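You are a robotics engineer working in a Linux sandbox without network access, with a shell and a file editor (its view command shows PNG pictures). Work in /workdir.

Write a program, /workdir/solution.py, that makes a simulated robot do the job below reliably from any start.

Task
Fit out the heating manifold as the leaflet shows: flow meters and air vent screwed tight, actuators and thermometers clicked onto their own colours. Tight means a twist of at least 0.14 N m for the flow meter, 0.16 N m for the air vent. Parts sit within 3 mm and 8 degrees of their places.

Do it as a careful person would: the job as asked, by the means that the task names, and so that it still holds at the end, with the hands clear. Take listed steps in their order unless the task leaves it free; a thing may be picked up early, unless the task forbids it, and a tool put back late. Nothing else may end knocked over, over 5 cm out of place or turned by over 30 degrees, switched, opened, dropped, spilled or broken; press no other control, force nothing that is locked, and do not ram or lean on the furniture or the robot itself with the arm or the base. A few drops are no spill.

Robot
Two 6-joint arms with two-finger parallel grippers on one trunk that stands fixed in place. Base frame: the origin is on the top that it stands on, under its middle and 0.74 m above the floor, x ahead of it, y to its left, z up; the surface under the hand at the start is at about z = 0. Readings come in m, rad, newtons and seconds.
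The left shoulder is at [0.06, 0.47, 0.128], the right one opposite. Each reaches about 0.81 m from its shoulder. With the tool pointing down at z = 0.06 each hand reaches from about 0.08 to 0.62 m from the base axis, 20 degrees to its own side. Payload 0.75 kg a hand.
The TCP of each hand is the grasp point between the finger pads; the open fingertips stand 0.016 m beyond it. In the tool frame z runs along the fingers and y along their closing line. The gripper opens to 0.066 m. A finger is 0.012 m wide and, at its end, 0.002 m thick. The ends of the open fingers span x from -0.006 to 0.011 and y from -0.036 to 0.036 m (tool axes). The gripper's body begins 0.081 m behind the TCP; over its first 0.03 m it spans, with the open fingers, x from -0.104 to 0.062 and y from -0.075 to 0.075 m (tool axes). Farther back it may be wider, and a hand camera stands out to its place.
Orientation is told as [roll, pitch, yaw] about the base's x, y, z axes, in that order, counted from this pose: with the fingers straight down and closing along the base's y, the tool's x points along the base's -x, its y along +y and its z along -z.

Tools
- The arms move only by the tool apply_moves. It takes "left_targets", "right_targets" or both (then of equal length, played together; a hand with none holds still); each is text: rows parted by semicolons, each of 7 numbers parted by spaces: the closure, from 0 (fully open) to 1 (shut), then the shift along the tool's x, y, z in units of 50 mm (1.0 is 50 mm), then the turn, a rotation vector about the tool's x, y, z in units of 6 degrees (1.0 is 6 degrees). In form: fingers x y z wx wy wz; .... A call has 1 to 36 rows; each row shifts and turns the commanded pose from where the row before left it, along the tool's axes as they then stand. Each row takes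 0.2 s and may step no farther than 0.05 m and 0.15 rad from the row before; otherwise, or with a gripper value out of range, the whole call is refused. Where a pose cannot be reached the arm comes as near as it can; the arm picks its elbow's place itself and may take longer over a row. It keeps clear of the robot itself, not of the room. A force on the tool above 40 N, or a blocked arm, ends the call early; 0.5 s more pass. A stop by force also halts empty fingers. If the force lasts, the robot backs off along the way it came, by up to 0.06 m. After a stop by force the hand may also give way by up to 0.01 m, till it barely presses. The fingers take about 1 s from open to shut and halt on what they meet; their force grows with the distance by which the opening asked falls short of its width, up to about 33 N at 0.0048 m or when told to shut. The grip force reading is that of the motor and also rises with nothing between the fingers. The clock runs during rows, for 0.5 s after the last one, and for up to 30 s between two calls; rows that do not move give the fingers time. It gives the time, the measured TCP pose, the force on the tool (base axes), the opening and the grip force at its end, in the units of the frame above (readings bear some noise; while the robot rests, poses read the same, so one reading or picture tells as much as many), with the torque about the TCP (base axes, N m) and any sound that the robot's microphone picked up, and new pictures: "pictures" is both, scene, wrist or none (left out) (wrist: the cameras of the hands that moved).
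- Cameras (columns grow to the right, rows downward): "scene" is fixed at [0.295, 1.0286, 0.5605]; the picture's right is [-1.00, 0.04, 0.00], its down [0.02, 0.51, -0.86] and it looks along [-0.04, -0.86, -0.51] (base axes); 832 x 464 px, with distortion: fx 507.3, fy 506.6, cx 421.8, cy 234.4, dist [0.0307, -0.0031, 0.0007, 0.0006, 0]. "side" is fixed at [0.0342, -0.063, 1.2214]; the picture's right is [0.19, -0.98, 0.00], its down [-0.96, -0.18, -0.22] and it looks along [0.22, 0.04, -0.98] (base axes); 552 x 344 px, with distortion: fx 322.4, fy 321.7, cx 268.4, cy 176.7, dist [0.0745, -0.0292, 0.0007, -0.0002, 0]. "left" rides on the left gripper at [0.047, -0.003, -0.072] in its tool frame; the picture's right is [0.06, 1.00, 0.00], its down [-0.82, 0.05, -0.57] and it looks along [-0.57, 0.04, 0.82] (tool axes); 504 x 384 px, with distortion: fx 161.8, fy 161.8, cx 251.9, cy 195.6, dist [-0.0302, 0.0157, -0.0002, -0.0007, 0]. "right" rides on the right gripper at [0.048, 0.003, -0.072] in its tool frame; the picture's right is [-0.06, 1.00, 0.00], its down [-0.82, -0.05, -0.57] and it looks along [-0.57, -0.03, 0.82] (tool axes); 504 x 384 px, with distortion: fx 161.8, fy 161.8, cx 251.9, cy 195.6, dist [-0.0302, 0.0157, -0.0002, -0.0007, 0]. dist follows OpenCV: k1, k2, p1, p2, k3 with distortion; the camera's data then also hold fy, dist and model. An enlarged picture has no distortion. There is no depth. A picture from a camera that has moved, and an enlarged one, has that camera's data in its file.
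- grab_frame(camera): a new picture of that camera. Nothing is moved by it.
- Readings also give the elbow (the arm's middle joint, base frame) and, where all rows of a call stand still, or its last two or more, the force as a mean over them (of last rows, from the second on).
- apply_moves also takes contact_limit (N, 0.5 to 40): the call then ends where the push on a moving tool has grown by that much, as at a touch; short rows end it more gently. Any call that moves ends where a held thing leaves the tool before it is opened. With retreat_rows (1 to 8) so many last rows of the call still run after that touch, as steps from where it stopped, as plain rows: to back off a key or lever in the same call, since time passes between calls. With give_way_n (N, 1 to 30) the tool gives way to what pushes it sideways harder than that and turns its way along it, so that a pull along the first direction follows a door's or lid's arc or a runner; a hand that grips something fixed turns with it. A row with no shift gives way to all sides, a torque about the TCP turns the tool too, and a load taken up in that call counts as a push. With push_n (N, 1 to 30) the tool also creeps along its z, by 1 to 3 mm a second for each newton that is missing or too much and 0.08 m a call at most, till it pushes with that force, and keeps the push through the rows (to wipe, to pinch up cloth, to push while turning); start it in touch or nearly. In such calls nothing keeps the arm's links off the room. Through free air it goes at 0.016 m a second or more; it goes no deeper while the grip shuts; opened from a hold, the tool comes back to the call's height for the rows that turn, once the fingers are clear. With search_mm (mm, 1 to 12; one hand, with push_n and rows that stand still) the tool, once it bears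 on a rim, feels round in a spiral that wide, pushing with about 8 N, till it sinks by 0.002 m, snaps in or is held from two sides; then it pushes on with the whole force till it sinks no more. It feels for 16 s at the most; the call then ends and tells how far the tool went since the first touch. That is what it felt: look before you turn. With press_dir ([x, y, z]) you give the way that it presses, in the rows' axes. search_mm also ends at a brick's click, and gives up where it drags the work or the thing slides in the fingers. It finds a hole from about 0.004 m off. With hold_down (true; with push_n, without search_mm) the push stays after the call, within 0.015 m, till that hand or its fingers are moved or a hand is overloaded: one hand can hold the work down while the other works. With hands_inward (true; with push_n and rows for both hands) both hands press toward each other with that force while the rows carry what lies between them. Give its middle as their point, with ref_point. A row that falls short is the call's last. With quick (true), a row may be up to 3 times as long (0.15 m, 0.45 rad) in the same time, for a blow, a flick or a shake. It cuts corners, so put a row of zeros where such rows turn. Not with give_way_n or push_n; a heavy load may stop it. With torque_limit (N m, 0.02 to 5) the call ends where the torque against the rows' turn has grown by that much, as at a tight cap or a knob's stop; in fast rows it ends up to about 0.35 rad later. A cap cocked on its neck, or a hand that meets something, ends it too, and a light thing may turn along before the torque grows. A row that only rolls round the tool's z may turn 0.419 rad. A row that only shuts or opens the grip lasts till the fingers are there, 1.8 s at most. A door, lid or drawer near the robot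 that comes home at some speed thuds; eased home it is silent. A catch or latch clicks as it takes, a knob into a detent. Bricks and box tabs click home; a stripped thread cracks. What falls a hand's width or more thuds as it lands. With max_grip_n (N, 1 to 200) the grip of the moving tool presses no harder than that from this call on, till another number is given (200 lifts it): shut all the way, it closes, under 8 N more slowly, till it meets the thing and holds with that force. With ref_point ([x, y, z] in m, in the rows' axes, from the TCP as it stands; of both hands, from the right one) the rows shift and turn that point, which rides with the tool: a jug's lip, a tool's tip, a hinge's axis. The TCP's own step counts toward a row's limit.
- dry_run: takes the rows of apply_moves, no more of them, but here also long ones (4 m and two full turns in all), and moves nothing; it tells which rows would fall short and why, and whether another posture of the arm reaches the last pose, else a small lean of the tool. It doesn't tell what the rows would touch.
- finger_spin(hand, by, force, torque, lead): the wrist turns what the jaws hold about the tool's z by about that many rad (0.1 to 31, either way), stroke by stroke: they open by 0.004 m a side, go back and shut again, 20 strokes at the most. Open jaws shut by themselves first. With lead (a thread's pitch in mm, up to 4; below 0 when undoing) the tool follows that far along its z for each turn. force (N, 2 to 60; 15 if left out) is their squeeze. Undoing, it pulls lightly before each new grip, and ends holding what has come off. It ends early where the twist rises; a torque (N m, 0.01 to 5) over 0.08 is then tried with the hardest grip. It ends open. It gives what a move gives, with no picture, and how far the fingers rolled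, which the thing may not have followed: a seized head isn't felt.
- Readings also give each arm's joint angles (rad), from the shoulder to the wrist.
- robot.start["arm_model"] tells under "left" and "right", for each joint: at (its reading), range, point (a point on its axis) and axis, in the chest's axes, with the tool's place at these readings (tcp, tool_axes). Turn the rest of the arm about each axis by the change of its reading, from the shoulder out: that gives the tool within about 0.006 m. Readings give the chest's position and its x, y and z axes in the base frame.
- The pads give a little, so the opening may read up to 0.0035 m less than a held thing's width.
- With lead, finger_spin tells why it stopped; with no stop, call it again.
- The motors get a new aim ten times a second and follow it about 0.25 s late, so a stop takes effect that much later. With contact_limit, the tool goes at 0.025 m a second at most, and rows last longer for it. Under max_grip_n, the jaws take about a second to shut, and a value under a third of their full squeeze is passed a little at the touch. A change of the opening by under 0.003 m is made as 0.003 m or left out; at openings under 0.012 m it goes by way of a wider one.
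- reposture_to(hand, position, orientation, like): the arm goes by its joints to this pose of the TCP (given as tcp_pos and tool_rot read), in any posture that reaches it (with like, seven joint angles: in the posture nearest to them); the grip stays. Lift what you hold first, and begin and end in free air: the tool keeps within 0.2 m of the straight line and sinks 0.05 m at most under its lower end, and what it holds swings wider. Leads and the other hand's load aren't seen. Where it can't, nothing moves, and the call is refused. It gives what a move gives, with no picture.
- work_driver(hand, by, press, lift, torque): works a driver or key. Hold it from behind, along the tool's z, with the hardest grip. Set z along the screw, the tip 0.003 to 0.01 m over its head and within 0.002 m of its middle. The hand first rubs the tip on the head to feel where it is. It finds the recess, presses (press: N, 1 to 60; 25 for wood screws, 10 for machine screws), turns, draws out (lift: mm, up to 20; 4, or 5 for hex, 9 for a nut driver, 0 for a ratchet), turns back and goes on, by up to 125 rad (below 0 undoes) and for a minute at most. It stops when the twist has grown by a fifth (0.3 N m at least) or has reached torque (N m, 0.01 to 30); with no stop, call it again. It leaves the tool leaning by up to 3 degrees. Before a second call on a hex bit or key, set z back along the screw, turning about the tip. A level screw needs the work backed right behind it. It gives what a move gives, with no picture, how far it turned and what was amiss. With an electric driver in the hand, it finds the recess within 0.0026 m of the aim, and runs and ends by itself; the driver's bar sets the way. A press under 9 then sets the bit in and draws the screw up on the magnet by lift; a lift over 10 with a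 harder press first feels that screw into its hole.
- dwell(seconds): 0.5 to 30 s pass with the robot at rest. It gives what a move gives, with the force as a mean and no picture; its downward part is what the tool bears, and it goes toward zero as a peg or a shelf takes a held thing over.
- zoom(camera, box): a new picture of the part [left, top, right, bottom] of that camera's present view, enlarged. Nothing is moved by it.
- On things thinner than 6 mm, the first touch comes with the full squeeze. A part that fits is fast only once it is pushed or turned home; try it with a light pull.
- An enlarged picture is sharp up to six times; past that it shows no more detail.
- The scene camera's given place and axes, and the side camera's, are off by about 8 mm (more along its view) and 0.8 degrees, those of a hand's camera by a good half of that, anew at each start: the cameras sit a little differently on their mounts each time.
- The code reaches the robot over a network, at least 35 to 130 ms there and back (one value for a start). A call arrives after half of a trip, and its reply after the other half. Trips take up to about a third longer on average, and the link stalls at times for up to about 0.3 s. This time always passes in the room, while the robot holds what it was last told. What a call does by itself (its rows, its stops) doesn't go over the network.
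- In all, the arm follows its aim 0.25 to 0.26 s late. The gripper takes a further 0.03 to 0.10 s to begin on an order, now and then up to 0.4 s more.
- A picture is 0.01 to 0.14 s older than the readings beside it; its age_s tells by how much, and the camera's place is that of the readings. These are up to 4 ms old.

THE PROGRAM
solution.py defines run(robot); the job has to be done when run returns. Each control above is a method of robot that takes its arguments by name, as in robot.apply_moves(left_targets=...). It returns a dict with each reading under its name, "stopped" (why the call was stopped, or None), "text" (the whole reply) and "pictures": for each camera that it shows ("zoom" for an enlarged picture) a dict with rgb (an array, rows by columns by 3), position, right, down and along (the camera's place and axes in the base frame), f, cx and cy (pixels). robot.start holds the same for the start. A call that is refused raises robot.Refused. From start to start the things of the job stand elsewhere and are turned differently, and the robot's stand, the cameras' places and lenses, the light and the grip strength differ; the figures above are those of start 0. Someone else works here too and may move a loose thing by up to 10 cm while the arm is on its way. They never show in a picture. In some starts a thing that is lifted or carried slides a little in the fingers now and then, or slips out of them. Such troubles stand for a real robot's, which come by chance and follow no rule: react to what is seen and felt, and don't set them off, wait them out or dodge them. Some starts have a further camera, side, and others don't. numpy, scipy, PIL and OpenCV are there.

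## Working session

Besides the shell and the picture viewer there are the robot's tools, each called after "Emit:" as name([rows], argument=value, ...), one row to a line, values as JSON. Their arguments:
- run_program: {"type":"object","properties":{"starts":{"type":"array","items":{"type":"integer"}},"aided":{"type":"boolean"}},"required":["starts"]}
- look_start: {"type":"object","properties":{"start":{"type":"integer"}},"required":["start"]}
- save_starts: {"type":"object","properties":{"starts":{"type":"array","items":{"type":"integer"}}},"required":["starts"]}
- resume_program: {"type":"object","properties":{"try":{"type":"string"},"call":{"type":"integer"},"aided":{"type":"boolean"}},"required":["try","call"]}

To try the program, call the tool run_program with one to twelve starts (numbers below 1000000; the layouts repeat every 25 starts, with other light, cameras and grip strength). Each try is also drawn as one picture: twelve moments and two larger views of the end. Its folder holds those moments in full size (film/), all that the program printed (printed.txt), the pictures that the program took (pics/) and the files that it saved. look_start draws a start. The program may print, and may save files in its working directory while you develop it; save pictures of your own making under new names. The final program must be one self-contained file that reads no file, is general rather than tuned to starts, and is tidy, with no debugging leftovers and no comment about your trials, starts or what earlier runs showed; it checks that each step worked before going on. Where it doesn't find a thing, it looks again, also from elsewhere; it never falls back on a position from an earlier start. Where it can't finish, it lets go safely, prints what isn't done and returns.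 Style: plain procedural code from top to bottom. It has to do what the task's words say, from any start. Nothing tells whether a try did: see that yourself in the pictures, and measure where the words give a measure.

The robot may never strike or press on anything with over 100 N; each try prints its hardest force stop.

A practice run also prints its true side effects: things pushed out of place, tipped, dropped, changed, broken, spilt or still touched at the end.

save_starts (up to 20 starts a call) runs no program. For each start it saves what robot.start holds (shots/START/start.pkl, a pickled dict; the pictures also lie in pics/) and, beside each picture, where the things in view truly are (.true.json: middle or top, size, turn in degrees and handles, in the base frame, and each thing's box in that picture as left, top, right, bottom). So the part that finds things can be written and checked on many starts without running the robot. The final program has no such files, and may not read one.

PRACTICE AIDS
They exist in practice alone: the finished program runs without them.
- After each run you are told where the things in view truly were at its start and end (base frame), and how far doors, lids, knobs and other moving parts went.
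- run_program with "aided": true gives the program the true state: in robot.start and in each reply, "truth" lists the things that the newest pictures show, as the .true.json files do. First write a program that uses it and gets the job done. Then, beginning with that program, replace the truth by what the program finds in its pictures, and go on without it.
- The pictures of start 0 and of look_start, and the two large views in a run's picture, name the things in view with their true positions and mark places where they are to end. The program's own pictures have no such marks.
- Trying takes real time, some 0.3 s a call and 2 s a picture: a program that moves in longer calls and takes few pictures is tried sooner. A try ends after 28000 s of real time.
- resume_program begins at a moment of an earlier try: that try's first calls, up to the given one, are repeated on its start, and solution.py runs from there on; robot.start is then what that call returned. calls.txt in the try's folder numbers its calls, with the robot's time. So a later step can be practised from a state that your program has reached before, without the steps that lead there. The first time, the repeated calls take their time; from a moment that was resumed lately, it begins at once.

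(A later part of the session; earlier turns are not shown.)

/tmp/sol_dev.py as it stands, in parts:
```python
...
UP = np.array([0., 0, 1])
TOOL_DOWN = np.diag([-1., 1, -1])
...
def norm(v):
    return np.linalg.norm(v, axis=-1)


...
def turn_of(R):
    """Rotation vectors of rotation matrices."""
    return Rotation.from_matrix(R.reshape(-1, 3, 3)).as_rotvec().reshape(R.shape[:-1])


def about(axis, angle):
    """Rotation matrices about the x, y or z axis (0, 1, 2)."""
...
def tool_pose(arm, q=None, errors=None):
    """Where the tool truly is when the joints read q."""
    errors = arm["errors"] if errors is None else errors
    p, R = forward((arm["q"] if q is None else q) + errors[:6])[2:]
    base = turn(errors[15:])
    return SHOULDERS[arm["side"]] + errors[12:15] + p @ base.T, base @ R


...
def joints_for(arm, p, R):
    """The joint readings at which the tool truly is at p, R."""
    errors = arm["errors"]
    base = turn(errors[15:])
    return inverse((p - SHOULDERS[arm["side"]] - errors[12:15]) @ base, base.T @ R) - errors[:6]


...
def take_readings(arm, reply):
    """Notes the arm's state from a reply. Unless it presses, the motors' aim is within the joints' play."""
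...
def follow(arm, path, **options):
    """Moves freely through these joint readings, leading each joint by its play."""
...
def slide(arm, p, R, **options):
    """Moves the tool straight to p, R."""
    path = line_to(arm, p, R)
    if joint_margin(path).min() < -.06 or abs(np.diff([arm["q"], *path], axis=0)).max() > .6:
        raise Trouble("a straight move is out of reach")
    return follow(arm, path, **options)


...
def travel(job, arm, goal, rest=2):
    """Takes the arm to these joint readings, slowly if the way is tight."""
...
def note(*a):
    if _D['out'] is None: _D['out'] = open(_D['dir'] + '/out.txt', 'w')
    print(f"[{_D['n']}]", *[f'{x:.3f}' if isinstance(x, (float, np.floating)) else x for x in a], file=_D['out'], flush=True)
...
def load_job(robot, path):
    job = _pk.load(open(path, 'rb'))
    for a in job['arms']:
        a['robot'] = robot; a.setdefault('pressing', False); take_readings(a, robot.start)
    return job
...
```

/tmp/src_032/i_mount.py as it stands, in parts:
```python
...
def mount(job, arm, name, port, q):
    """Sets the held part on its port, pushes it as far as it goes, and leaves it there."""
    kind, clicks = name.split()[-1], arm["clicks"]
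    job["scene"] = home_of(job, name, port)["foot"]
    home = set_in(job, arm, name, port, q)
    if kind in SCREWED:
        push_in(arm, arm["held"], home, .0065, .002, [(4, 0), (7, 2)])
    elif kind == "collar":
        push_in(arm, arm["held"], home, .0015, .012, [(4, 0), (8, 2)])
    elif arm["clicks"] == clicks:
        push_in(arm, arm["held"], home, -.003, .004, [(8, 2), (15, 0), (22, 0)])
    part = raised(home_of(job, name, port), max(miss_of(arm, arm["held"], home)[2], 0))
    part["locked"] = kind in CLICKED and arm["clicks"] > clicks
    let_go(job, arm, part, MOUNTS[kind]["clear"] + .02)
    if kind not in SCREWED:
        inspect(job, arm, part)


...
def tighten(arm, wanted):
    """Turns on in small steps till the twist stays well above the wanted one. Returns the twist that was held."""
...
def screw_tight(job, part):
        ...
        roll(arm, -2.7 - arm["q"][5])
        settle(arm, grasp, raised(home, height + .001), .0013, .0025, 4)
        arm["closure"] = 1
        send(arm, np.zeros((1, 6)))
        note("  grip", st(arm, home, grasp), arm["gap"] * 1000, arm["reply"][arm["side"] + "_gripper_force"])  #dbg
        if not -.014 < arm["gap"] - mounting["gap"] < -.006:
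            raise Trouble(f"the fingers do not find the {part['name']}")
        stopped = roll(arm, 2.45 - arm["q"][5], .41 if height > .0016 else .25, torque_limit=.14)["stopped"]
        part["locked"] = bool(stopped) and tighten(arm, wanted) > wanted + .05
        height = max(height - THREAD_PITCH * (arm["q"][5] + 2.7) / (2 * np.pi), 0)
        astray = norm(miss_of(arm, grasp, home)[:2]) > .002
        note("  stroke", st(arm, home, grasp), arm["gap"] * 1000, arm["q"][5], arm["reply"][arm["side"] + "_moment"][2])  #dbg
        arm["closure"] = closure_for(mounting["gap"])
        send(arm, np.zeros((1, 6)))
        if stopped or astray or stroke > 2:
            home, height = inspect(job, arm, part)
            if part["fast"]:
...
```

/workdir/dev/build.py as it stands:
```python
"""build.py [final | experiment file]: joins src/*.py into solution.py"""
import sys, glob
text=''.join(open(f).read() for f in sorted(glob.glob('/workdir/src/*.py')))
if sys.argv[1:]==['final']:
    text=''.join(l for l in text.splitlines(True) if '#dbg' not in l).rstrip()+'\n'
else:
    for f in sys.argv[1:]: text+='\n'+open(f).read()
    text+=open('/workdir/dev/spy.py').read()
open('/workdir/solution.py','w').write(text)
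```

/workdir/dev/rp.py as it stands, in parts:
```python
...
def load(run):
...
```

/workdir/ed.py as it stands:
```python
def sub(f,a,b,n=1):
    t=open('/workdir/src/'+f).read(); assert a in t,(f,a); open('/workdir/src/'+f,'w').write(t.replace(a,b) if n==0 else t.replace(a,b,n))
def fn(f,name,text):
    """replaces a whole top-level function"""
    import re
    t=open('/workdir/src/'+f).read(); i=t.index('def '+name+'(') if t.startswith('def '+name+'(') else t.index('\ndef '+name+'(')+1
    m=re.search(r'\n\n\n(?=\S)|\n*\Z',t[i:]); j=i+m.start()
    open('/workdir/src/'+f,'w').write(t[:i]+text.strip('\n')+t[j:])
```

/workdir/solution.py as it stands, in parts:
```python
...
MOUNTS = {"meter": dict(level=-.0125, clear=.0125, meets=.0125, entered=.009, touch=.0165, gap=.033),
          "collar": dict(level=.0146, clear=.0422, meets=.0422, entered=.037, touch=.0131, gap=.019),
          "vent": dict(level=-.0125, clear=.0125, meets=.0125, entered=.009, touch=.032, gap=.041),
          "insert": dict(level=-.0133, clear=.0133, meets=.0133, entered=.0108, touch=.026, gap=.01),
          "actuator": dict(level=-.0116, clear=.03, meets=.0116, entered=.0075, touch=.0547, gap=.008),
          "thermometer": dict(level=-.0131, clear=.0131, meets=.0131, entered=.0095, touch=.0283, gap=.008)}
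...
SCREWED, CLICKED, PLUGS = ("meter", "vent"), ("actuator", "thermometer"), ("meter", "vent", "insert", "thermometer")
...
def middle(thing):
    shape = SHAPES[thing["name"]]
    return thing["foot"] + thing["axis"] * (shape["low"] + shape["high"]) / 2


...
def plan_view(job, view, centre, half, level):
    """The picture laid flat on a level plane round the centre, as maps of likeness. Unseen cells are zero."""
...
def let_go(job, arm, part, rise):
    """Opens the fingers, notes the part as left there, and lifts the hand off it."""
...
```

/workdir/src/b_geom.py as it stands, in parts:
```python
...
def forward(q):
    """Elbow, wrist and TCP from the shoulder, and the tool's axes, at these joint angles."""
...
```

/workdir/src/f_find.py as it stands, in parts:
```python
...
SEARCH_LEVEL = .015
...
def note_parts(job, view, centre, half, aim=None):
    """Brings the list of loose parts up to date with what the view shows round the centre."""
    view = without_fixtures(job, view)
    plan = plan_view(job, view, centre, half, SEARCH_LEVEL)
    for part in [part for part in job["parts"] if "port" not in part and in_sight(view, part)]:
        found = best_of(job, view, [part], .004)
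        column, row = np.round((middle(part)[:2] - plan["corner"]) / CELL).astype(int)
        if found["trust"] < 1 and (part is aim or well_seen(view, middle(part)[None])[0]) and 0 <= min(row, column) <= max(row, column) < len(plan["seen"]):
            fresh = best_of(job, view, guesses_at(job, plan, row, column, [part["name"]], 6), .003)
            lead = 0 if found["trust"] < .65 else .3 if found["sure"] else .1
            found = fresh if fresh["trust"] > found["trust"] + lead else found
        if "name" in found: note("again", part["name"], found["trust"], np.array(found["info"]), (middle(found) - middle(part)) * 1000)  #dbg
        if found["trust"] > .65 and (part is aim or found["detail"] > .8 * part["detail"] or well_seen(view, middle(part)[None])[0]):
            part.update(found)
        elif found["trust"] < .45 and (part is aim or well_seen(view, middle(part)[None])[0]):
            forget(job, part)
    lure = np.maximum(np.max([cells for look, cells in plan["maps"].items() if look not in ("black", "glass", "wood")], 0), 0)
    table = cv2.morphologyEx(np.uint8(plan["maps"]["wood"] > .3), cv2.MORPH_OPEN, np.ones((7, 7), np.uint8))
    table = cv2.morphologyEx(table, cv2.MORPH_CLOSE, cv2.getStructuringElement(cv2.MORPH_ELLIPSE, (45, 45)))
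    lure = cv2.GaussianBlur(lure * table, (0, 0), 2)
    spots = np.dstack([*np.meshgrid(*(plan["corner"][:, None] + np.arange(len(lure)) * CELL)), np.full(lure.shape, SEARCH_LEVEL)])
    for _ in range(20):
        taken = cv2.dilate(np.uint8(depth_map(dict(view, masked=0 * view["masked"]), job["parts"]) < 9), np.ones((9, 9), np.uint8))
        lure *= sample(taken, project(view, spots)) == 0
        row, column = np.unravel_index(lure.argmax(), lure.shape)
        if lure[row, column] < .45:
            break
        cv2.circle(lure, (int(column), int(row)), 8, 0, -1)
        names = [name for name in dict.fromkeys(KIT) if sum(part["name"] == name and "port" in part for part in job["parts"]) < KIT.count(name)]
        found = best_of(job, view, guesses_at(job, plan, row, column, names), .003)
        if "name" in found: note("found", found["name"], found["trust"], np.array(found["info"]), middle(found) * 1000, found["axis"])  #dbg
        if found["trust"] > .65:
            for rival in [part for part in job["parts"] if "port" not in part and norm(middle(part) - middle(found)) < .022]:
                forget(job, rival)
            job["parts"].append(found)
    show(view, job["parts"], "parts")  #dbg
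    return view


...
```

```bash
cd /workdir && grep -n "def forward" -A24 src/b_geom.py; cat > /tmp/q.py <<'EOF'
import numpy as np
np.set_printoptions(precision=2,suppress=True,linewidth=200)
D=np.load('/tmp/play.npy'); di,left,q,prev,mv,res=D[:,0],D[:,1],D[:,2:8],D[:,8:14],D[:,14:20],D[:,20:26]
el,wr,p,R=forward(q)
h=lambda x:np.hypot(x[:,0],x[:,1])
for j in range(6):
    ok=(prev[:,j]*mv[:,j]<0)&(abs(prev[:,j])>.003)&(abs(mv[:,j])>.003)
    pl=res[ok,j]*np.sign(mv[ok,j])/2*1000
    print('joint',j,ok.sum(),np.percentile(pl,[10,25,50,75,90]) if ok.sum() else '')
    if j in (1,2):
        hw=h(wr)[ok]; 
        for lo in np.arange(.1,.6,.05):
            k=(hw>=lo)&(hw<lo+.05)
            if k.sum()>2: print('   wrist',round(lo,2),k.sum(),np.percentile(pl[k],[25,50,75]), 'left',np.median(pl[k&(left[ok]==1)]) if (k&(left[ok]==1)).any() else '', 'right',np.median(pl[k&(left[ok]==0)]) if (k&(left[ok]==0)).any() else '')
        A=np.column_stack([np.ones(ok.sum()),h(wr)[ok],(h(p)-h(wr))[ok]]); c=np.linalg.lstsq(A,pl,rcond=None)[0]; print('   fit',c,np.std(pl),np.std(pl-A@c))
        e=pl-A@c
        print('   per run',np.array([np.median(e[di[ok]==k]) if (di[ok]==k).any() else np.nan for k in range(18)]))
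EOF
./rx /tmp/q.py 2>&1 | tail -40
```

```text
146:def forward(q):
147-    """Elbow, wrist and TCP from the shoulder, and the tool's axes, at these joint angles."""
148-    waist = about(2, q[..., 0])
149-    forearm = waist @ about(1, q[..., 1] + q[..., 2])
150-    R = forearm @ about(2, q[..., 3]) @ about(1, q[..., 4]) @ about(2, q[..., 5])
151-    elbow = (waist @ about(1, q[..., 1] + UPPER_BEND))[..., 2] * UPPER_ARM
152-    wrist = elbow + forearm[..., 2] * FOREARM
153-    return elbow, wrist, wrist + R[..., 2] * HAND_LENGTH, R
154-
155-
156-def inverse(p, R):
157-    """The joint angles for a TCP given from the shoulder; NaN where it is out of reach."""
158-    wrist = p - R[..., 2] * HAND_LENGTH
159-    waist = np.arctan2(wrist[..., 1], wrist[..., 0])
160-    cosine = (norm(wrist) ** 2 - UPPER_ARM ** 2 - FOREARM ** 2) / (2 * UPPER_ARM * FOREARM)
161-    bend = np.arccos(np.where(abs(cosine) < 1, cosine, np.nan))
162-    upper = np.arctan2(norm(wrist[..., :2]), wrist[..., 2]) - np.arctan2(FOREARM * np.sin(bend), UPPER_ARM + FOREARM * np.cos(bend))
163-    M = back(about(2, waist) @ about(1, upper + bend)) @ R
164-    return np.stack([waist, upper - UPPER_BEND, bend + UPPER_BEND, np.arctan2(M[..., 1, 2], M[..., 0, 2]),
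165-                     np.arccos(np.clip(M[..., 2, 2], -1, 1)), np.arctan2(M[..., 2, 1], -M[..., 2, 0])], -1)
166-
167-
168-def tool_pose(arm, q=None, errors=None):
169-    """Where the tool truly is when the joints read q."""
170-    errors = arm["errors"] if errors is None else errors
joint 0 145 [0.45 0.92 1.34 1.85 2.35]
joint 1 168 [ 6.99  9.1  10.65 11.77 13.11]
   wrist 0.15 12 [6.32 8.2  9.06] left  right 8.195767406022902
   wrist 0.2 14 [6.79 7.88 9.87] left 7.8200078115149285 right 8.020988299575649
   wrist 0.25 34 [ 8.83 10.01 11.05] left 9.815184428103251 right 10.015528486644332
   wrist 0.3 17 [ 9.54  9.83 10.84] left 10.586383479398387 right 9.756531211612991
   wrist 0.35 40 [10.61 11.51 12.42] left 11.545423542462075 right 11.478793877683579
   wrist 0.4 15 [10.82 11.63 12.1 ] left 12.06414909870357 right 11.505132379360683
   wrist 0.45 7 [11.22 11.66 12.81] left 11.658520183080723 right 12.078217894421664
   wrist 0.5 15 [11.82 12.89 13.39] left 13.064531802974733 right 12.621660476796913
   wrist 0.55 14 [-0.    9.   11.24] left 11.123961423685547 right 1.3642885667181082
   fit [8.36 3.44 7.04] 3.2412857276730254 3.2100277224897966
   per run [ 1.15  1.45  0.04  0.98  2.49  0.73  2.31  0.51 -0.31 -1.75  0.03  0.47 -0.22 -0.51  2.39  1.38  2.09 -5.03]
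joint 2 307 [-1.93  1.13  3.79  5.62  7.22]
   wrist 0.2 3 [5.28 5.61 5.69] left  right 5.612686475381823
   wrist 0.25 8 [4.59 4.78 5.15] left 6.248380966918932 right 4.776119397278622
   wrist 0.35 10 [4.46 5.01 5.82] left 5.381128569921345 right 4.502237680793608
   wrist 0.4 17 [4.24 5.1  5.76] left 5.755967979837462 right 4.563430742859698
   wrist 0.45 33 [3.09 4.05 4.71] left 4.066296801863434 right 3.957420313785931
   wrist 0.5 152 [1.1  3.39 5.88] left 3.835994887476768 right 2.8235944761427767
   wrist 0.55 83 [-1.32  2.03  5.11] left 3.483736284107475 right 1.6359209983808354
   fit [  9.98 -13.4    0.07] 3.8121828061111462 3.7095170428141353
   per run [ 0.18  0.85  2.35 -0.12  0.32  0.62 -0.22 -0.47 -0.    0.41 -0.46 -0.85  0.23  0.46  0.66  1.75 -0.09  0.5 ]
joint 3 270 [-3.26 -1.21  0.07  0.97  1.92]
joint 4 379 [-2.62 -1.27  0.36  1.62  2.88]
joint 5 296 [-3.6  -1.67 -0.11  1.1   1.89]
```

```bash
cd /workdir && cat > dev/x7.py <<'EOF'
def nudge(arm, point, shift):
    p, R = tool_pose(arm, arm["q"] + np.vstack([np.zeros(6), np.eye(6) * 1e-6]))
    spots = p + R @ point
    levers = (spots[1:] - spots[0]) / 1e-6 * np.array([1, 0, 1, 0, 1, 0])[:, None]
    return follow(arm, [arm["q"] + levers @ np.linalg.solve(levers.T @ levers + np.eye(3) * .03 ** 2, shift)], rest=1, pace=.5)

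def run(robot):
    job = load_job(robot, '/workdir/runs/034_start31/job_98.pkl')
    arm = job['arms'][0]
    take_readings(arm, robot.start); arm['closure'] = .3
    p0, R0 = tool_pose(arm)
    slide(arm, p0 + UP * .015, R0, pace=.3)
    rng = np.random.default_rng(1)
    spots = [(p0 + UP * .015, R0)]
    R1 = about(2, -.9) @ about(1, -.5) @ TOOL_DOWN
    spots.append((np.array([.36, -.05, .2]), R1))
    R1 = about(2, -.9) @ about(1, -1.1) @ TOOL_DOWN
    spots.append((np.array([.38, .0, .2]), R1))
    spots.append((np.array([.3, .35, .10]), TOOL_DOWN))
    for p0, R0 in spots:
        if p0 is not spots[0][0]: travel(job, arm, joints_for(arm, p0, R0))
        note('MODE q', arm['q'])
        for mode in (0, 1):
            out = []; ang = []
            for k in range(7):
                p = p0 + rng.normal(0, .001, 3)
                slide(arm, p + UP * .008, R0, pace=.5, rest=1)
                slide(arm, p, R0, pace=.5, rest=1)
                seq = [tool_pose(arm)[0] - p]
                for t in range(3):
                    if mode: nudge(arm, np.zeros(3), -seq[-1])
                    else: slide(arm, p, R0, pace=.5, rest=1)
                    seq.append(tool_pose(arm)[0] - p)
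                out.append(seq); ang.append(norm(turn_of(tool_pose(arm)[1] @ R0.T)))
            out = np.array(out) * 1000
            note('MODE', mode, 'aside', np.sqrt((out[..., :2] ** 2).sum(-1).mean(0)), 'up', np.sqrt((out[..., 2] ** 2).mean(0)), np.degrees(np.max(ang)))
EOF
python3 dev/build.py dev/x7.py
```

```text
(no output)
```

Emit:
resume_program(try="034_start31", call=114)

```text
start 31: the program crashed; ended at 440 s after 142 calls; force stops 0; side effects: none; picture: runs/037_start31/film.png
truly, at the start (base frame, m): locking collar middle [0.58, 0.292, 0.007], turned -27.0 degrees; locking collar middle [0.144, 0.094, 0.007], turned 155.0 degrees; locking collar middle [0.437, -0.101, 0.007], turned 55.0 degrees; locking collar middle [0.385, 0.309, 0.007], turned -166.0 degrees; valve insert middle [0.182, -0.423, 0.016], turned -73.0 degrees; valve insert middle [0.145, -0.213, 0.016], turned -12.0 degrees; valve insert middle [0.414, -0.433, 0.016], turned -152.0 degrees; valve insert middle [0.079, -0.166, 0.016], turned -34.0 degrees; yellow actuator middle [0.102, -0.327, 0.02], turned 111.0 degrees; blue actuator middle [0.44, -0.517, 0.02], turned -57.0 degrees; green actuator middle [0.392, -0.368, 0.02], turned 102.0 degrees; orange actuator middle [0.132, -0.622, 0.02], turned 68.0 degrees; flow meter middle [0.532, 0.186, 0.011], turned 12.0 degrees; flow meter middle [0.106, 0.268, 0.011], turned 135.0 degrees; flow meter middle [0.432, 0.176, 0.011], turned 67.0 degrees; flow meter middle [0.279, 0.412, 0.011], turned 109.0 degrees
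truly, at the end (base frame, m): locking collar middle [0.58, 0.292, 0.007], turned -27.0 degrees; locking collar middle [0.144, 0.094, 0.007], turned 155.0 degrees; locking collar middle [0.437, -0.101, 0.007], turned 55.0 degrees; locking collar middle [0.385, 0.309, 0.007], turned -166.0 degrees; valve insert middle [0.182, -0.423, 0.016], turned -73.0 degrees; valve insert middle [0.145, -0.213, 0.016], turned -12.0 degrees; valve insert middle [0.414, -0.433, 0.016], turned -152.0 degrees; valve insert middle [0.079, -0.166, 0.016], turned -34.0 degrees; yellow actuator middle [0.102, -0.327, 0.02], turned 111.0 degrees; blue actuator middle [0.44, -0.517, 0.02], turned -57.0 degrees; green actuator middle [0.392, -0.368, 0.02], turned 102.0 degrees; orange actuator middle [0.132, -0.622, 0.02], turned 68.0 degrees; flow meter middle [0.532, 0.186, 0.011], turned 12.0 degrees; flow meter middle [0.106, 0.268, 0.011], turned 135.0 degrees; flow meter middle [0.33, -0.015, 0.116], turned -148.0 degrees; flow meter middle [0.279, 0.412, 0.011], turned 109.0 degrees
Traceback (most recent call last):
  File "solution.py", line 2021, in run
    try: _run(Spy(robot) if type(robot).__name__ != 'Replay' else robot)
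         ~~~~^^^^^^^^^^^^^^^^^^^^^^^^^^^^^^^^^^^^^^^^^^^^^^^^^^^^^^^^^^^
  File "solution.py", line 1966, in run
    if p0 is not spots[0][0]: travel(job, arm, joints_for(arm, p0, R0))
                              ~~~~~~^^^^^^^^^^^^^^^^^^^^^^^^^^^^^^^^^^^
  File "solution.py", line 564, in travel
    raise Trouble("a pose is out of reach")
<run_path>.Trouble: a pose is out of reach
```

```bash
cd /workdir && grep MODE runs/037_start31/out.txt | sed -E 's/  +/ /g' | cut -c1-200; tail -1 runs/037_start31/out.txt | cut -c1-200
```

```text
[1] MODE q [-1.07 0.8 0.7 -0.01 1.63 -2.69]
[36] MODE 0 aside [1.02 1.5 1.42 1.09] up [3.29 2.37 3.44 2.87] 0.768
[71] MODE 1 aside [0.99 0.77 0.94 0.7 ] up [3.4 1.97 2.49 1.15] 0.575
[72] MODE q [-1.08 0.55 0.96 0.08 1.12 -0.2 ]
[107] MODE 0 aside [0.76 0.75 1.01 0.91] up [3.73 1.93 2.7 0.55] 0.499
[142] MODE 1 aside [0.67 0.81 0.82 0.76] up [2.28 2.07 1.56 1.77] 0.702
[142] real s 104.395 cpu 1.372
```

```bash
cd /workdir && X="saved|settle|push|again (collar|insert|.* actuator|.*thermometer|air)" ./lg 034_start27 283 312 170; echo; X="saved|settle|push|again (collar|insert|.* actuator|.*thermometer|air)" ./lg 034_start29 285 296 170; cat src/j_job.py
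```

```text
[283] home 0.749 156 0.751 [-0.51 -0.34 -0.01 -0.15 -0.6 1.68]
[283] inspect flow meter 0.739 258 [-0.12 0.02 0.42] [-0.06 0.03] 0.747
[285] ===== flow meter 3 t 558.600 
[285] plan flow meter [-9.12 -9.12] mount [1.94 2. ] pick [-1. -1.]
[289] again flow meter 1.141 [0.72 178. 0.78 0. 0.48] [1.72 0.07 -0.14]
[289] found flow meter 0.789 [0.52 168. 0.53 0. 0.31] [385.98 162.95 18.98] [0.87 0.06 0.48]
[289] ===== flow meter 3 t 568.500 no grasp brings the flow meter to its place
[290] ===== flow meter 3 t 573.400 
[290] plan flow meter [1.46 -9.11] mount [1.94 2. ] pick [1.66 -1. ]
[290] -> 1.459 left [385.98 162.95 18.98] direct 0.014 [45.3 0. 30. ] -60.000 [0. 0. 1.] [382.72 -129.97 80.61]
[292] again valve insert -1.000 [0. 0. 0. 0. 0.34] [0. 0. 0.]
[292] again valve insert -1.000 [0. 0. 0. 0. 0.] [0. 0. 0.]
[292] again flow meter 1.063 [0.73 254. 0.61 0. 0.58] [0.81 -0.84 -6.65]
[292] ===== flow meter 3 t 580.200 the part does not lie as it was thought to
[293] ===== flow meter 3 t 583.500 
[293] plan flow meter [-9.12 -9.12] mount [1.94 2. ] pick [-1. -1.]
[295] again flow meter 1.138 [0.71 178. 0.79 0. 0.45] [-0.28 0.21 -0.96]
[295] found flow meter 0.772 [0.51 184. 0.5 0. 0.54] [384.83 164.5 30.98] [0.95 -0.02 -0.33]
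[295] ===== flow meter 3 t 589.900 no grasp brings the flow meter to its place
[296] ===== flow meter 3 t 594.400 
[296] plan flow meter [-9.13 -9.13] mount [1.94 2. ] pick [1.18 -1. ]
[296] -> 1.285 left [384.83 164.5 30.98] staging 0.025 [-12.57 0. -3.57] 135.000 [0.87 -0.48 -0.14] [110.02 136.59 16.18]
[299] again flow meter 1.174 [0.76 250. 0.74 0. 0.49] [1.7 -2.32 -18.81]
[299] ===== flow meter 3 t 607.400 the part does not lie as it was thought to
[300] ===== flow meter 3 t 610.400 
[300] plan flow meter [-9.12 -9.12] mount [1.94 2. ] pick [-1. -1.]
[302] again flow meter 1.083 [0.69 174. 0.72 0. 0.36] [0.21 -0.05 -0.95]
[302] ===== flow meter 3 t 614.300 no grasp brings the flow meter to its place
[303] ===== flow meter 3 t 616.800 
[303] plan flow meter [0.98 -9.12] mount [1.94 2. ] pick [1.29 -1. ]
[303] -> 0.979 left [386.73 162.13 11.23] direct 0.014 [45.3 0. 36. ] -60.000 [0. 0. 1.] [382.72 -129.97 80.61]
[305] again flow meter 1.117 [0.69 315. 0.76 0. 0.39] [0.08 0.36 1.21]
[308] gripped 12.700 33.200 [45.01 -0.16 37.44] [-0.87 0. -0.5 ] [45.3 0. 36. ]
[312] held 0.789 0.802 262 [0.3 -0.03 -0.67] [0.01 0.88 -0.01]
[312] home 0.798 431 0.820 [-0.82 -0.45 -0.35 -3.11 -1.71 3.91]

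[285] ===== flow meter 3 t 577.200 
[285] plan flow meter [-9. -9.] mount [2. 2.] pick [-1. -1.]
[289] again flow meter 1.108 [0.7 172. 0.75 0. -0. ] [0.1 -0.41 -0.44]
[289] ===== flow meter 3 t 586.100 no grasp brings the flow meter to its place
[290] ===== flow meter 3 t 588.700 
[290] plan flow meter [-9. -9.] mount [2. 2.] pick [1.26 -1. ]
[290] -> 1.399 left [433.13 369.89 9.89] staging 0.025 [21.9 0. 5.67] -105.000 [-0.73 0.67 -0.14] [165.16 96.74 16.18]
[292] again flow meter 1.193 [0.79 284. 0.73 0. 0.02] [-0.07 0.38 2.19]
[292] found flow meter 0.220 [0.17 273. 0.25 0. -0.26] [431.88 406.45 11.44] [-0.31 0.93 -0.18]
[295] gripped 23.400 33.200 [21.69 -0.36 5.92] [-0.97 0.01 0.25] [21.9 0. 5.67]
# ---------------------------------------------------------------- recovering

def back_off(job, arm):
    """Takes the hand up and away from the work, and empties it."""
    if arm["pressing"]:
        ease(arm)
    if arm["held"] and arm["gap"] < .006:
        job["scene"], arm["held"] = tool_pose(arm)[0], None
    if not arm["held"] and arm["closure"] == 1:
        set_fingers(arm, arm["gap"] + .01)
    p = tool_pose(arm)[0]
    follow(arm, [risen(arm, arm["q"], min(p[2] + rise, .19)) for rise in (.015, .03, .06, .1)], pace=.5)
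    if arm["held"]:
        put_back(job, arm)


def find_manifold_again(job):
    """Finds the manifold from above by its ports and all that is on them."""
    tried = []
    for arm in job["arms"] * 2:
        centre, R = job["manifold"]
        view = view_from_above(job, arm, centre, .24, .22, tried)
        if not view:
            continue
        starts = [(centre + [x, y, 0], R) for x, y in zip(*grid(*[np.arange(-2, 3) * .01] * 2))]
        starts += [pose_of(ports) for ports in guess_ports(job, view, centre, .11, turn_of(R)[2] + np.radians(np.arange(-21, 22, 3)))]
        fits = []
        for spot, axes in starts:
            motion = np.concatenate([(spot - centre) * [1, 1, 0], turn_of(axes @ R.T) * UP])
            things = [moved(seen_from(thing, centre, R), centre + motion[:3], turn(motion[3:]) @ R) for thing in fixtures(job)]
            found = fit(view, things, centre + motion[:3], [.008, .008, .001, .004, .004, .06], .005, rounds=7)
            fits.append((found["quality"], motion + found["motion"]))
        quality, motion = max(fits, key=lambda entry: entry[0])
        note("manifold again", quality, motion * 1000)  #dbg
        if quality > .5:
            job["manifold moved"] = False
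            return move_manifold(job, centre, motion)
    raise Trouble("the manifold is not found again")


def check_port(job, name, port):
    """Looks whether a part of this name stands on the port, and notes what is so."""
    part, tried = placed(job, name, port) or home_of(job, name, port), []
    forget(job, part)
    job["parts"].append(part)
    for _ in range(2):
        arm = nearer_arm(job, part["foot"])
        view = view_from_above(job, arm, middle(part), .14, .06, tried)
        try:
            if view and inspect(job, arm, part, view) and colour_match(job, view, part)[0] > .2:
                return
        except Trouble:
            pass
    forget(job, part)


def recover(job, name, port):
    """After a mishap, frees the hands and finds out where everything is."""
    for arm in job["arms"]:
        if arm["side"] == job["busy"]:
            back_off(job, arm)
    job["surveyed"] = not missing(job)
    if job["manifold moved"]:
        find_manifold_again(job)
    if placed(job, name, port) or (name in missing(job) and norm((job["scene"] - home_of(job, name, port)["foot"])[:2]) < .04):
        check_port(job, name, port)
    job["surveyed"] = not missing(job)
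    survey(job, job["scene"] * [1, 1, 0])
    job["surveyed"] = True


# ---------------------------------------------------------------- the job

def prepare(job):
    """Calibrates both arms and finds everything on the table."""
    for arm in job["arms"]:
        calibrate_on_manifold(job, arm)
    note(job["manifold"][0] * 1000, "rings", job["rings"].ravel())  #dbg
    find_leaflet(job)
    for rack in RACKS:
        find_rack(job, *rack)
    survey(job)
    job["surveyed"] = True


def steps_of(job):
    """The leaflet's steps, with each actuator on the seat whose ring has its colour."""
    colours = linear_sum_assignment(-job["rings"])[1]
    return [(f"{ACTUATOR_COLOURS[colours[port - 4]]} actuator" if name == "actuator" else name, port) for name, port in STEPS]


def look_again(job, part):
    """Takes a fresh look from above at a part that no grasp suits, and at what lies round it."""
    part["hemmed in"] = part.get("hemmed in", 0) + 1
    view = view_from_above(job, nearer_arm(job, middle(part)), middle(part), .2, .12, part.setdefault("looks", []))
    if view:
        note_parts(job, view, middle(part), .15, part)


def advance(job, name, port):
    """Does the next thing that this step needs. A part that stands crooked on its port is lifted off and set on anew."""
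    part = placed(job, name, port)
    if part and not part["crooked"]:
        return screw_tight(job, part) if kind_of(part) in SCREWED else press_home(job, part)
    parts, home = [part] if part else loose_parts(job, name), home_of(job, name, port)
    if not parts:
        raise Trouble(f"no {name} is found")
    plan = plan_carry(job, parts, home)
    if not plan:
        for part in parts:
            look_again(job, part)
        raise Trouble(f"no grasp brings the {name} to its place")
    arm, part, place, grasp, q_pick, q_place = plan
    pick(job, arm, part, grasp, q_pick)
    if place is home:
        mount(job, arm, name, port, q_place)
    else:
        lay_down(job, arm, place, q_place)


def is_done(job, name, port):
    return bool(placed(job, name, port)) and placed(job, name, port)["fast"]


def do_step(job, name, port):
    """Works on one step till it is done, recovering from what goes wrong."""
    mishap, in_order = "it does not sit fast", True
    for arm in job["arms"]:
        arm["shunned"] = []
    for _ in range(30):
        if is_done(job, name, port):
            return
        note("=====", name, port, "t", max(arm["reply"]["time_s"] for arm in job["arms"]), "" if in_order else mishap); save_job(job, str(_D["n"]))  #dbg
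        try:
            (advance if in_order else recover)(job, name, port)
            in_order = True
        except (Trouble, job["arms"][0]["robot"].Refused) as trouble:
            mishap, in_order = trouble, False
    if not is_done(job, name, port):
        raise Trouble(f"the {name} could not be fitted: {mishap}")


def finish(job):
    """Empties the hands and parks both arms."""
    for arm in job["arms"]:
        try:
            if abs(arm["q"] - PARKED).max() > .1:
                back_off(job, arm)
                travel(job, arm, PARKED)
        except (Trouble, arm["robot"].Refused) as trouble:
            print(f"The {arm['side']} arm could not be parked: {trouble}.")


def run(robot):
    job = {"arms": [make_arm(robot, side) for side in SHOULDERS], "busy": None, "manifold": None, "manifold moved": False,
           "rings": np.zeros((4, 4)), "parts": [], "racks": [], "surveyed": False, "scene": np.array([.3, 0, 0]),
           "wood": np.array([.23, .38, 5.1]), "leaflet": leaflet_body(np.array([.42, 0, 0]), 0, .45)}
    try:
        prepare(job)
        for name, port in steps_of(job):
            do_step(job, name, port)
    except (Trouble, robot.Refused) as trouble:
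        print(f"Stopped: {trouble}.")
    finish(job)
    undone = [name for name, port in steps_of(job) if not is_done(job, name, port)]
    print("Not done: " + ", ".join(undone) + "." if undone else "The manifold is fitted out.")
```

```bash
cd /workdir && X="saved|again" ./lg 034_start29 728 748 150; echo; X="saved|push" ./lg 034_start27 668 680 150
```

```text
[729] home 0.673 45 0.673 [0.1 0.78 -0.01 0.1 0.47 -4.53]
[729] inspect orange actuator 0.672 314 [0.34 -0.32 -0.14] [-0.42 -0.07] 0.705
[729] ===== orange actuator 7 t 1404.500 
[731] home 0.769 62 0.769 [0.31 0.4 0. 0.04 0.14 -1.73]
[731] inspect orange actuator 0.702 326 [0.05 -0.09 -0.1 ] [-0.35 -0.15] 0.721
[732] settle [0.58 0.56 2.49]
[733] settle [-0.21 -0.8 -0.06]
[734] push 6 0 0.1,-0.7,0.7 t0.3 Fz8
[735] push 6 0 0.2,-0.7,0.7 t0.3 Fz14
[736] push 14 0 0.2,-0.7,0.7 t0.3 Fz21
[737] push 21 0 0.3,-0.4,0.9 t0.0 Fz27
[738] push 26 0 0.5,-0.5,0.8 t0.1 Fz35
[739] push 30 0 0.5,-0.5,0.9 t0.1 Fz33
[740] > apply_moves {} stopped in row 3 (right hand): the force on the tool passed its limit at 40 N (the readings are from after the stop)
[740] push 33 0 0.3,-0.3,0.8 t0.1 Fz39
[743] home 0.714 46 0.714 [0.08 0.64 0. 0.07 0.23 -2.55]
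[743] inspect orange actuator 0.687 315 [0.16 -0.18 -0.21] [-0.36 -0.1 ] 0.714
[743] ===== red thermometer 9 t 1420.900 
[743] plan red thermometer [3.02 -9. ] mount [2. 1.39] pick [2. 1.77]
[743] -> 3.023 left [124.7 268.03 14.54] direct 0.037 [2. 0. 26.] 0.000 [0. 0. 1.] [381.75 140.93 79.11]
[748] settle [0.01 -0.03 -1.39]

[668] home 0.633 650 0.659 [-0.14 -0.8 0.02 1.06 3.02 3. ]
[668] inspect blue actuator 0.710 325 [-0.58 0.91 0.4 ] [-0.36 0.05] 0.754
[668] ===== green actuator 5 t 1251.600 
[668] plan green actuator [-9.07 -9.07 2.59 -9.09] mount [2. 2.] pick [-1. 2. 2. -1.]
[668] -> 2.593 left [253.97 670.13 19.81] direct 0.039 [26.04 0. 35.04] -45.000 [0. 0. 1.] [273.15 -19.54 81.51]
[672] again green actuator -0.280 [0.08 274. -0.02 -0.49 -0.25] [-1.05 0.54 0.12]
[672] ===== green actuator 5 t 1266.500 the part is not seen where it was
[673] ===== green actuator 5 t 1269.100 
[673] plan green actuator [-9.07 -9.07] mount [2. 2.] pick [-1. 2.]
[673] -> 1.439 right [232.06 -548.94 19.96] staging 0.039 [-18.33 0. 2.58] 112.500 [-0.21 0.98 0. ] [165.69 -26.75 19.55]
[676] real s 1448.121 cpu 143.168
```

```bash
cd /workdir && X="saved|again|settle" ./lg 034_start29 684 729 130; grep -c "heard" runs/034_start29/out.txt; grep "heard" runs/034_start29/out.txt | cut -c1-100
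```

```text
[684] gripped 38.000 32.700 [-17.86 0.37 21.31] [0.87 0. -0.5 ] [-17.05 0. 22. ]
[687] held 0.688 0.803 382 [-0.01 0.11 -0. ] [0.14 0.05 0.24]
[687] home 0.754 272 0.754 [1. 0.4 0.06 1.3 -0.88 -0.63]
[690] above 0.1,-0.1,15.3 t0.3 Fz2
[691] push 2 0 -1.0,-1.1,10.7 t0.6 Fz2
[692] push 2 0 -0.5,-0.9,7.7 t0.5 Fz3
[693] push 2 0 -0.7,-1.2,4.3 t0.6 Fz3
[694] push 8 2 0.1,0.3,1.1 t0.2 Fz11
[695] push 8 2 -0.0,0.1,1.1 t0.2 Fz9
[696] push 15 0 -0.1,0.1,1.1 t0.3 Fz15
[697] push 22 0 -0.0,-0.1,0.9 t0.5 Fz20
[698] > apply_moves {} heard: snap
[701] home 0.710 262 0.718 [0.42 0.23 0. -0.17 -1.28 -3.39]
[701] inspect orange actuator 0.756 382 [0.11 -0.18 0.4 ] [-0.26 -0.05] 0.779
[701] ===== orange actuator 7 t 1367.200 
[703] home 0.696 61 0.696 [0.34 0.64 0.01 0. -0.08 -1.01]
[703] inspect orange actuator 0.696 323 [-0.06 -0.31 0.08] [-0.37 -0.2 ] 0.729
[708] push 6 0 0.6,1.4,1.0 t0.1 Fz5
[709] push 6 0 0.6,1.4,0.8 t0.1 Fz12
[710] push 14 0 0.8,1.4,0.8 t0.1 Fz17
[711] push 21 0 1.0,1.5,0.8 t0.2 Fz21
[712] push 26 0 1.1,1.3,0.9 t0.3 Fz26
[715] home 0.716 61 0.716 [0.21 0.54 0.01 -0.02 0.08 -1.69]
[715] inspect orange actuator 0.697 321 [0.07 -0.21 -0.15] [-0.39 -0.16] 0.716
[715] ===== orange actuator 7 t 1388.000 
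[717] home 0.752 60 0.752 [0.47 0.34 0.01 0.16 0.02 -3.5 ]
[717] inspect orange actuator 0.685 328 [0.06 -0.02 0.1 ] [-0.36 -0.14] 0.711
[721] push 6 0 0.2,-1.5,0.8 t0.4 Fz14
[722] push 6 0 0.2,-1.5,0.8 t0.4 Fz15
[723] push 14 0 0.1,-1.4,0.9 t0.1 Fz21
[724] push 21 0 0.3,-1.3,0.9 t0.1 Fz29
[725] push 26 0 0.2,-1.3,1.0 t0.1 Fz30
[726] push 30 0 0.4,-1.5,0.9 t0.2 Fz35
[729] home 0.673 45 0.673 [0.1 0.78 -0.01 0.1 0.47 -4.53]
[729] inspect orange actuator 0.672 314 [0.34 -0.32 -0.14] [-0.42 -0.07] 0.705
[729] ===== orange actuator 7 t 1404.500 
6
[628]    > apply_moves {} heard: snap
[652]    > apply_moves {} heard: snap
[675]    > apply_moves {} heard: snap
[698]    > apply_moves {} heard: snap
[778]    > apply_moves {} heard: snap
[800]    > apply_moves {} heard: snap
```

```bash
cd /workdir && cat > /tmp/e.py <<'EOF'
from ed import *
sub('i_mount.py','''    part["locked"] = kind in CLICKED and arm["clicks"] > clicks
    let_go(job, arm, part, MOUNTS[kind]["clear"] + .02)
''','''    let_go(job, arm, part, MOUNTS[kind]["clear"] + .02)
    part["locked"] = kind in CLICKED and arm["clicks"] > clicks
''')
sub('i_mount.py','tighten(arm, wanted) > wanted + .05','tighten(arm, wanted) > wanted + (.09 if stroke < 5 else .05)')
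sub('f_find.py','''    plan = plan_view(job, view, centre, half, SEARCH_LEVEL)
    for part in [part''','''    plan, borne_out = plan_view(job, view, centre, half, SEARCH_LEVEL), []
    for part in [part''')
sub('f_find.py','''            part.update(found)
        elif''','''            part.update(found)
            borne_out.append(found)
        elif''')
sub('f_find.py','''        if found["trust"] > .65:
            for rival''','''        if found["trust"] > .65 and all(found["trust"] > rival["trust"] or norm(middle(rival) - middle(found)) > .022 for rival in borne_out):
            for rival''')
sub('f_find.py','''            job["parts"].append(found)
    show''','''            job["parts"].append(found)
            borne_out.append(found)
    show''')
EOF
PYTHONPATH=. python3 /tmp/e.py && python3 dev/build.py && grep -n "borne_out" solution.py | wc -l
```

```text
4
```

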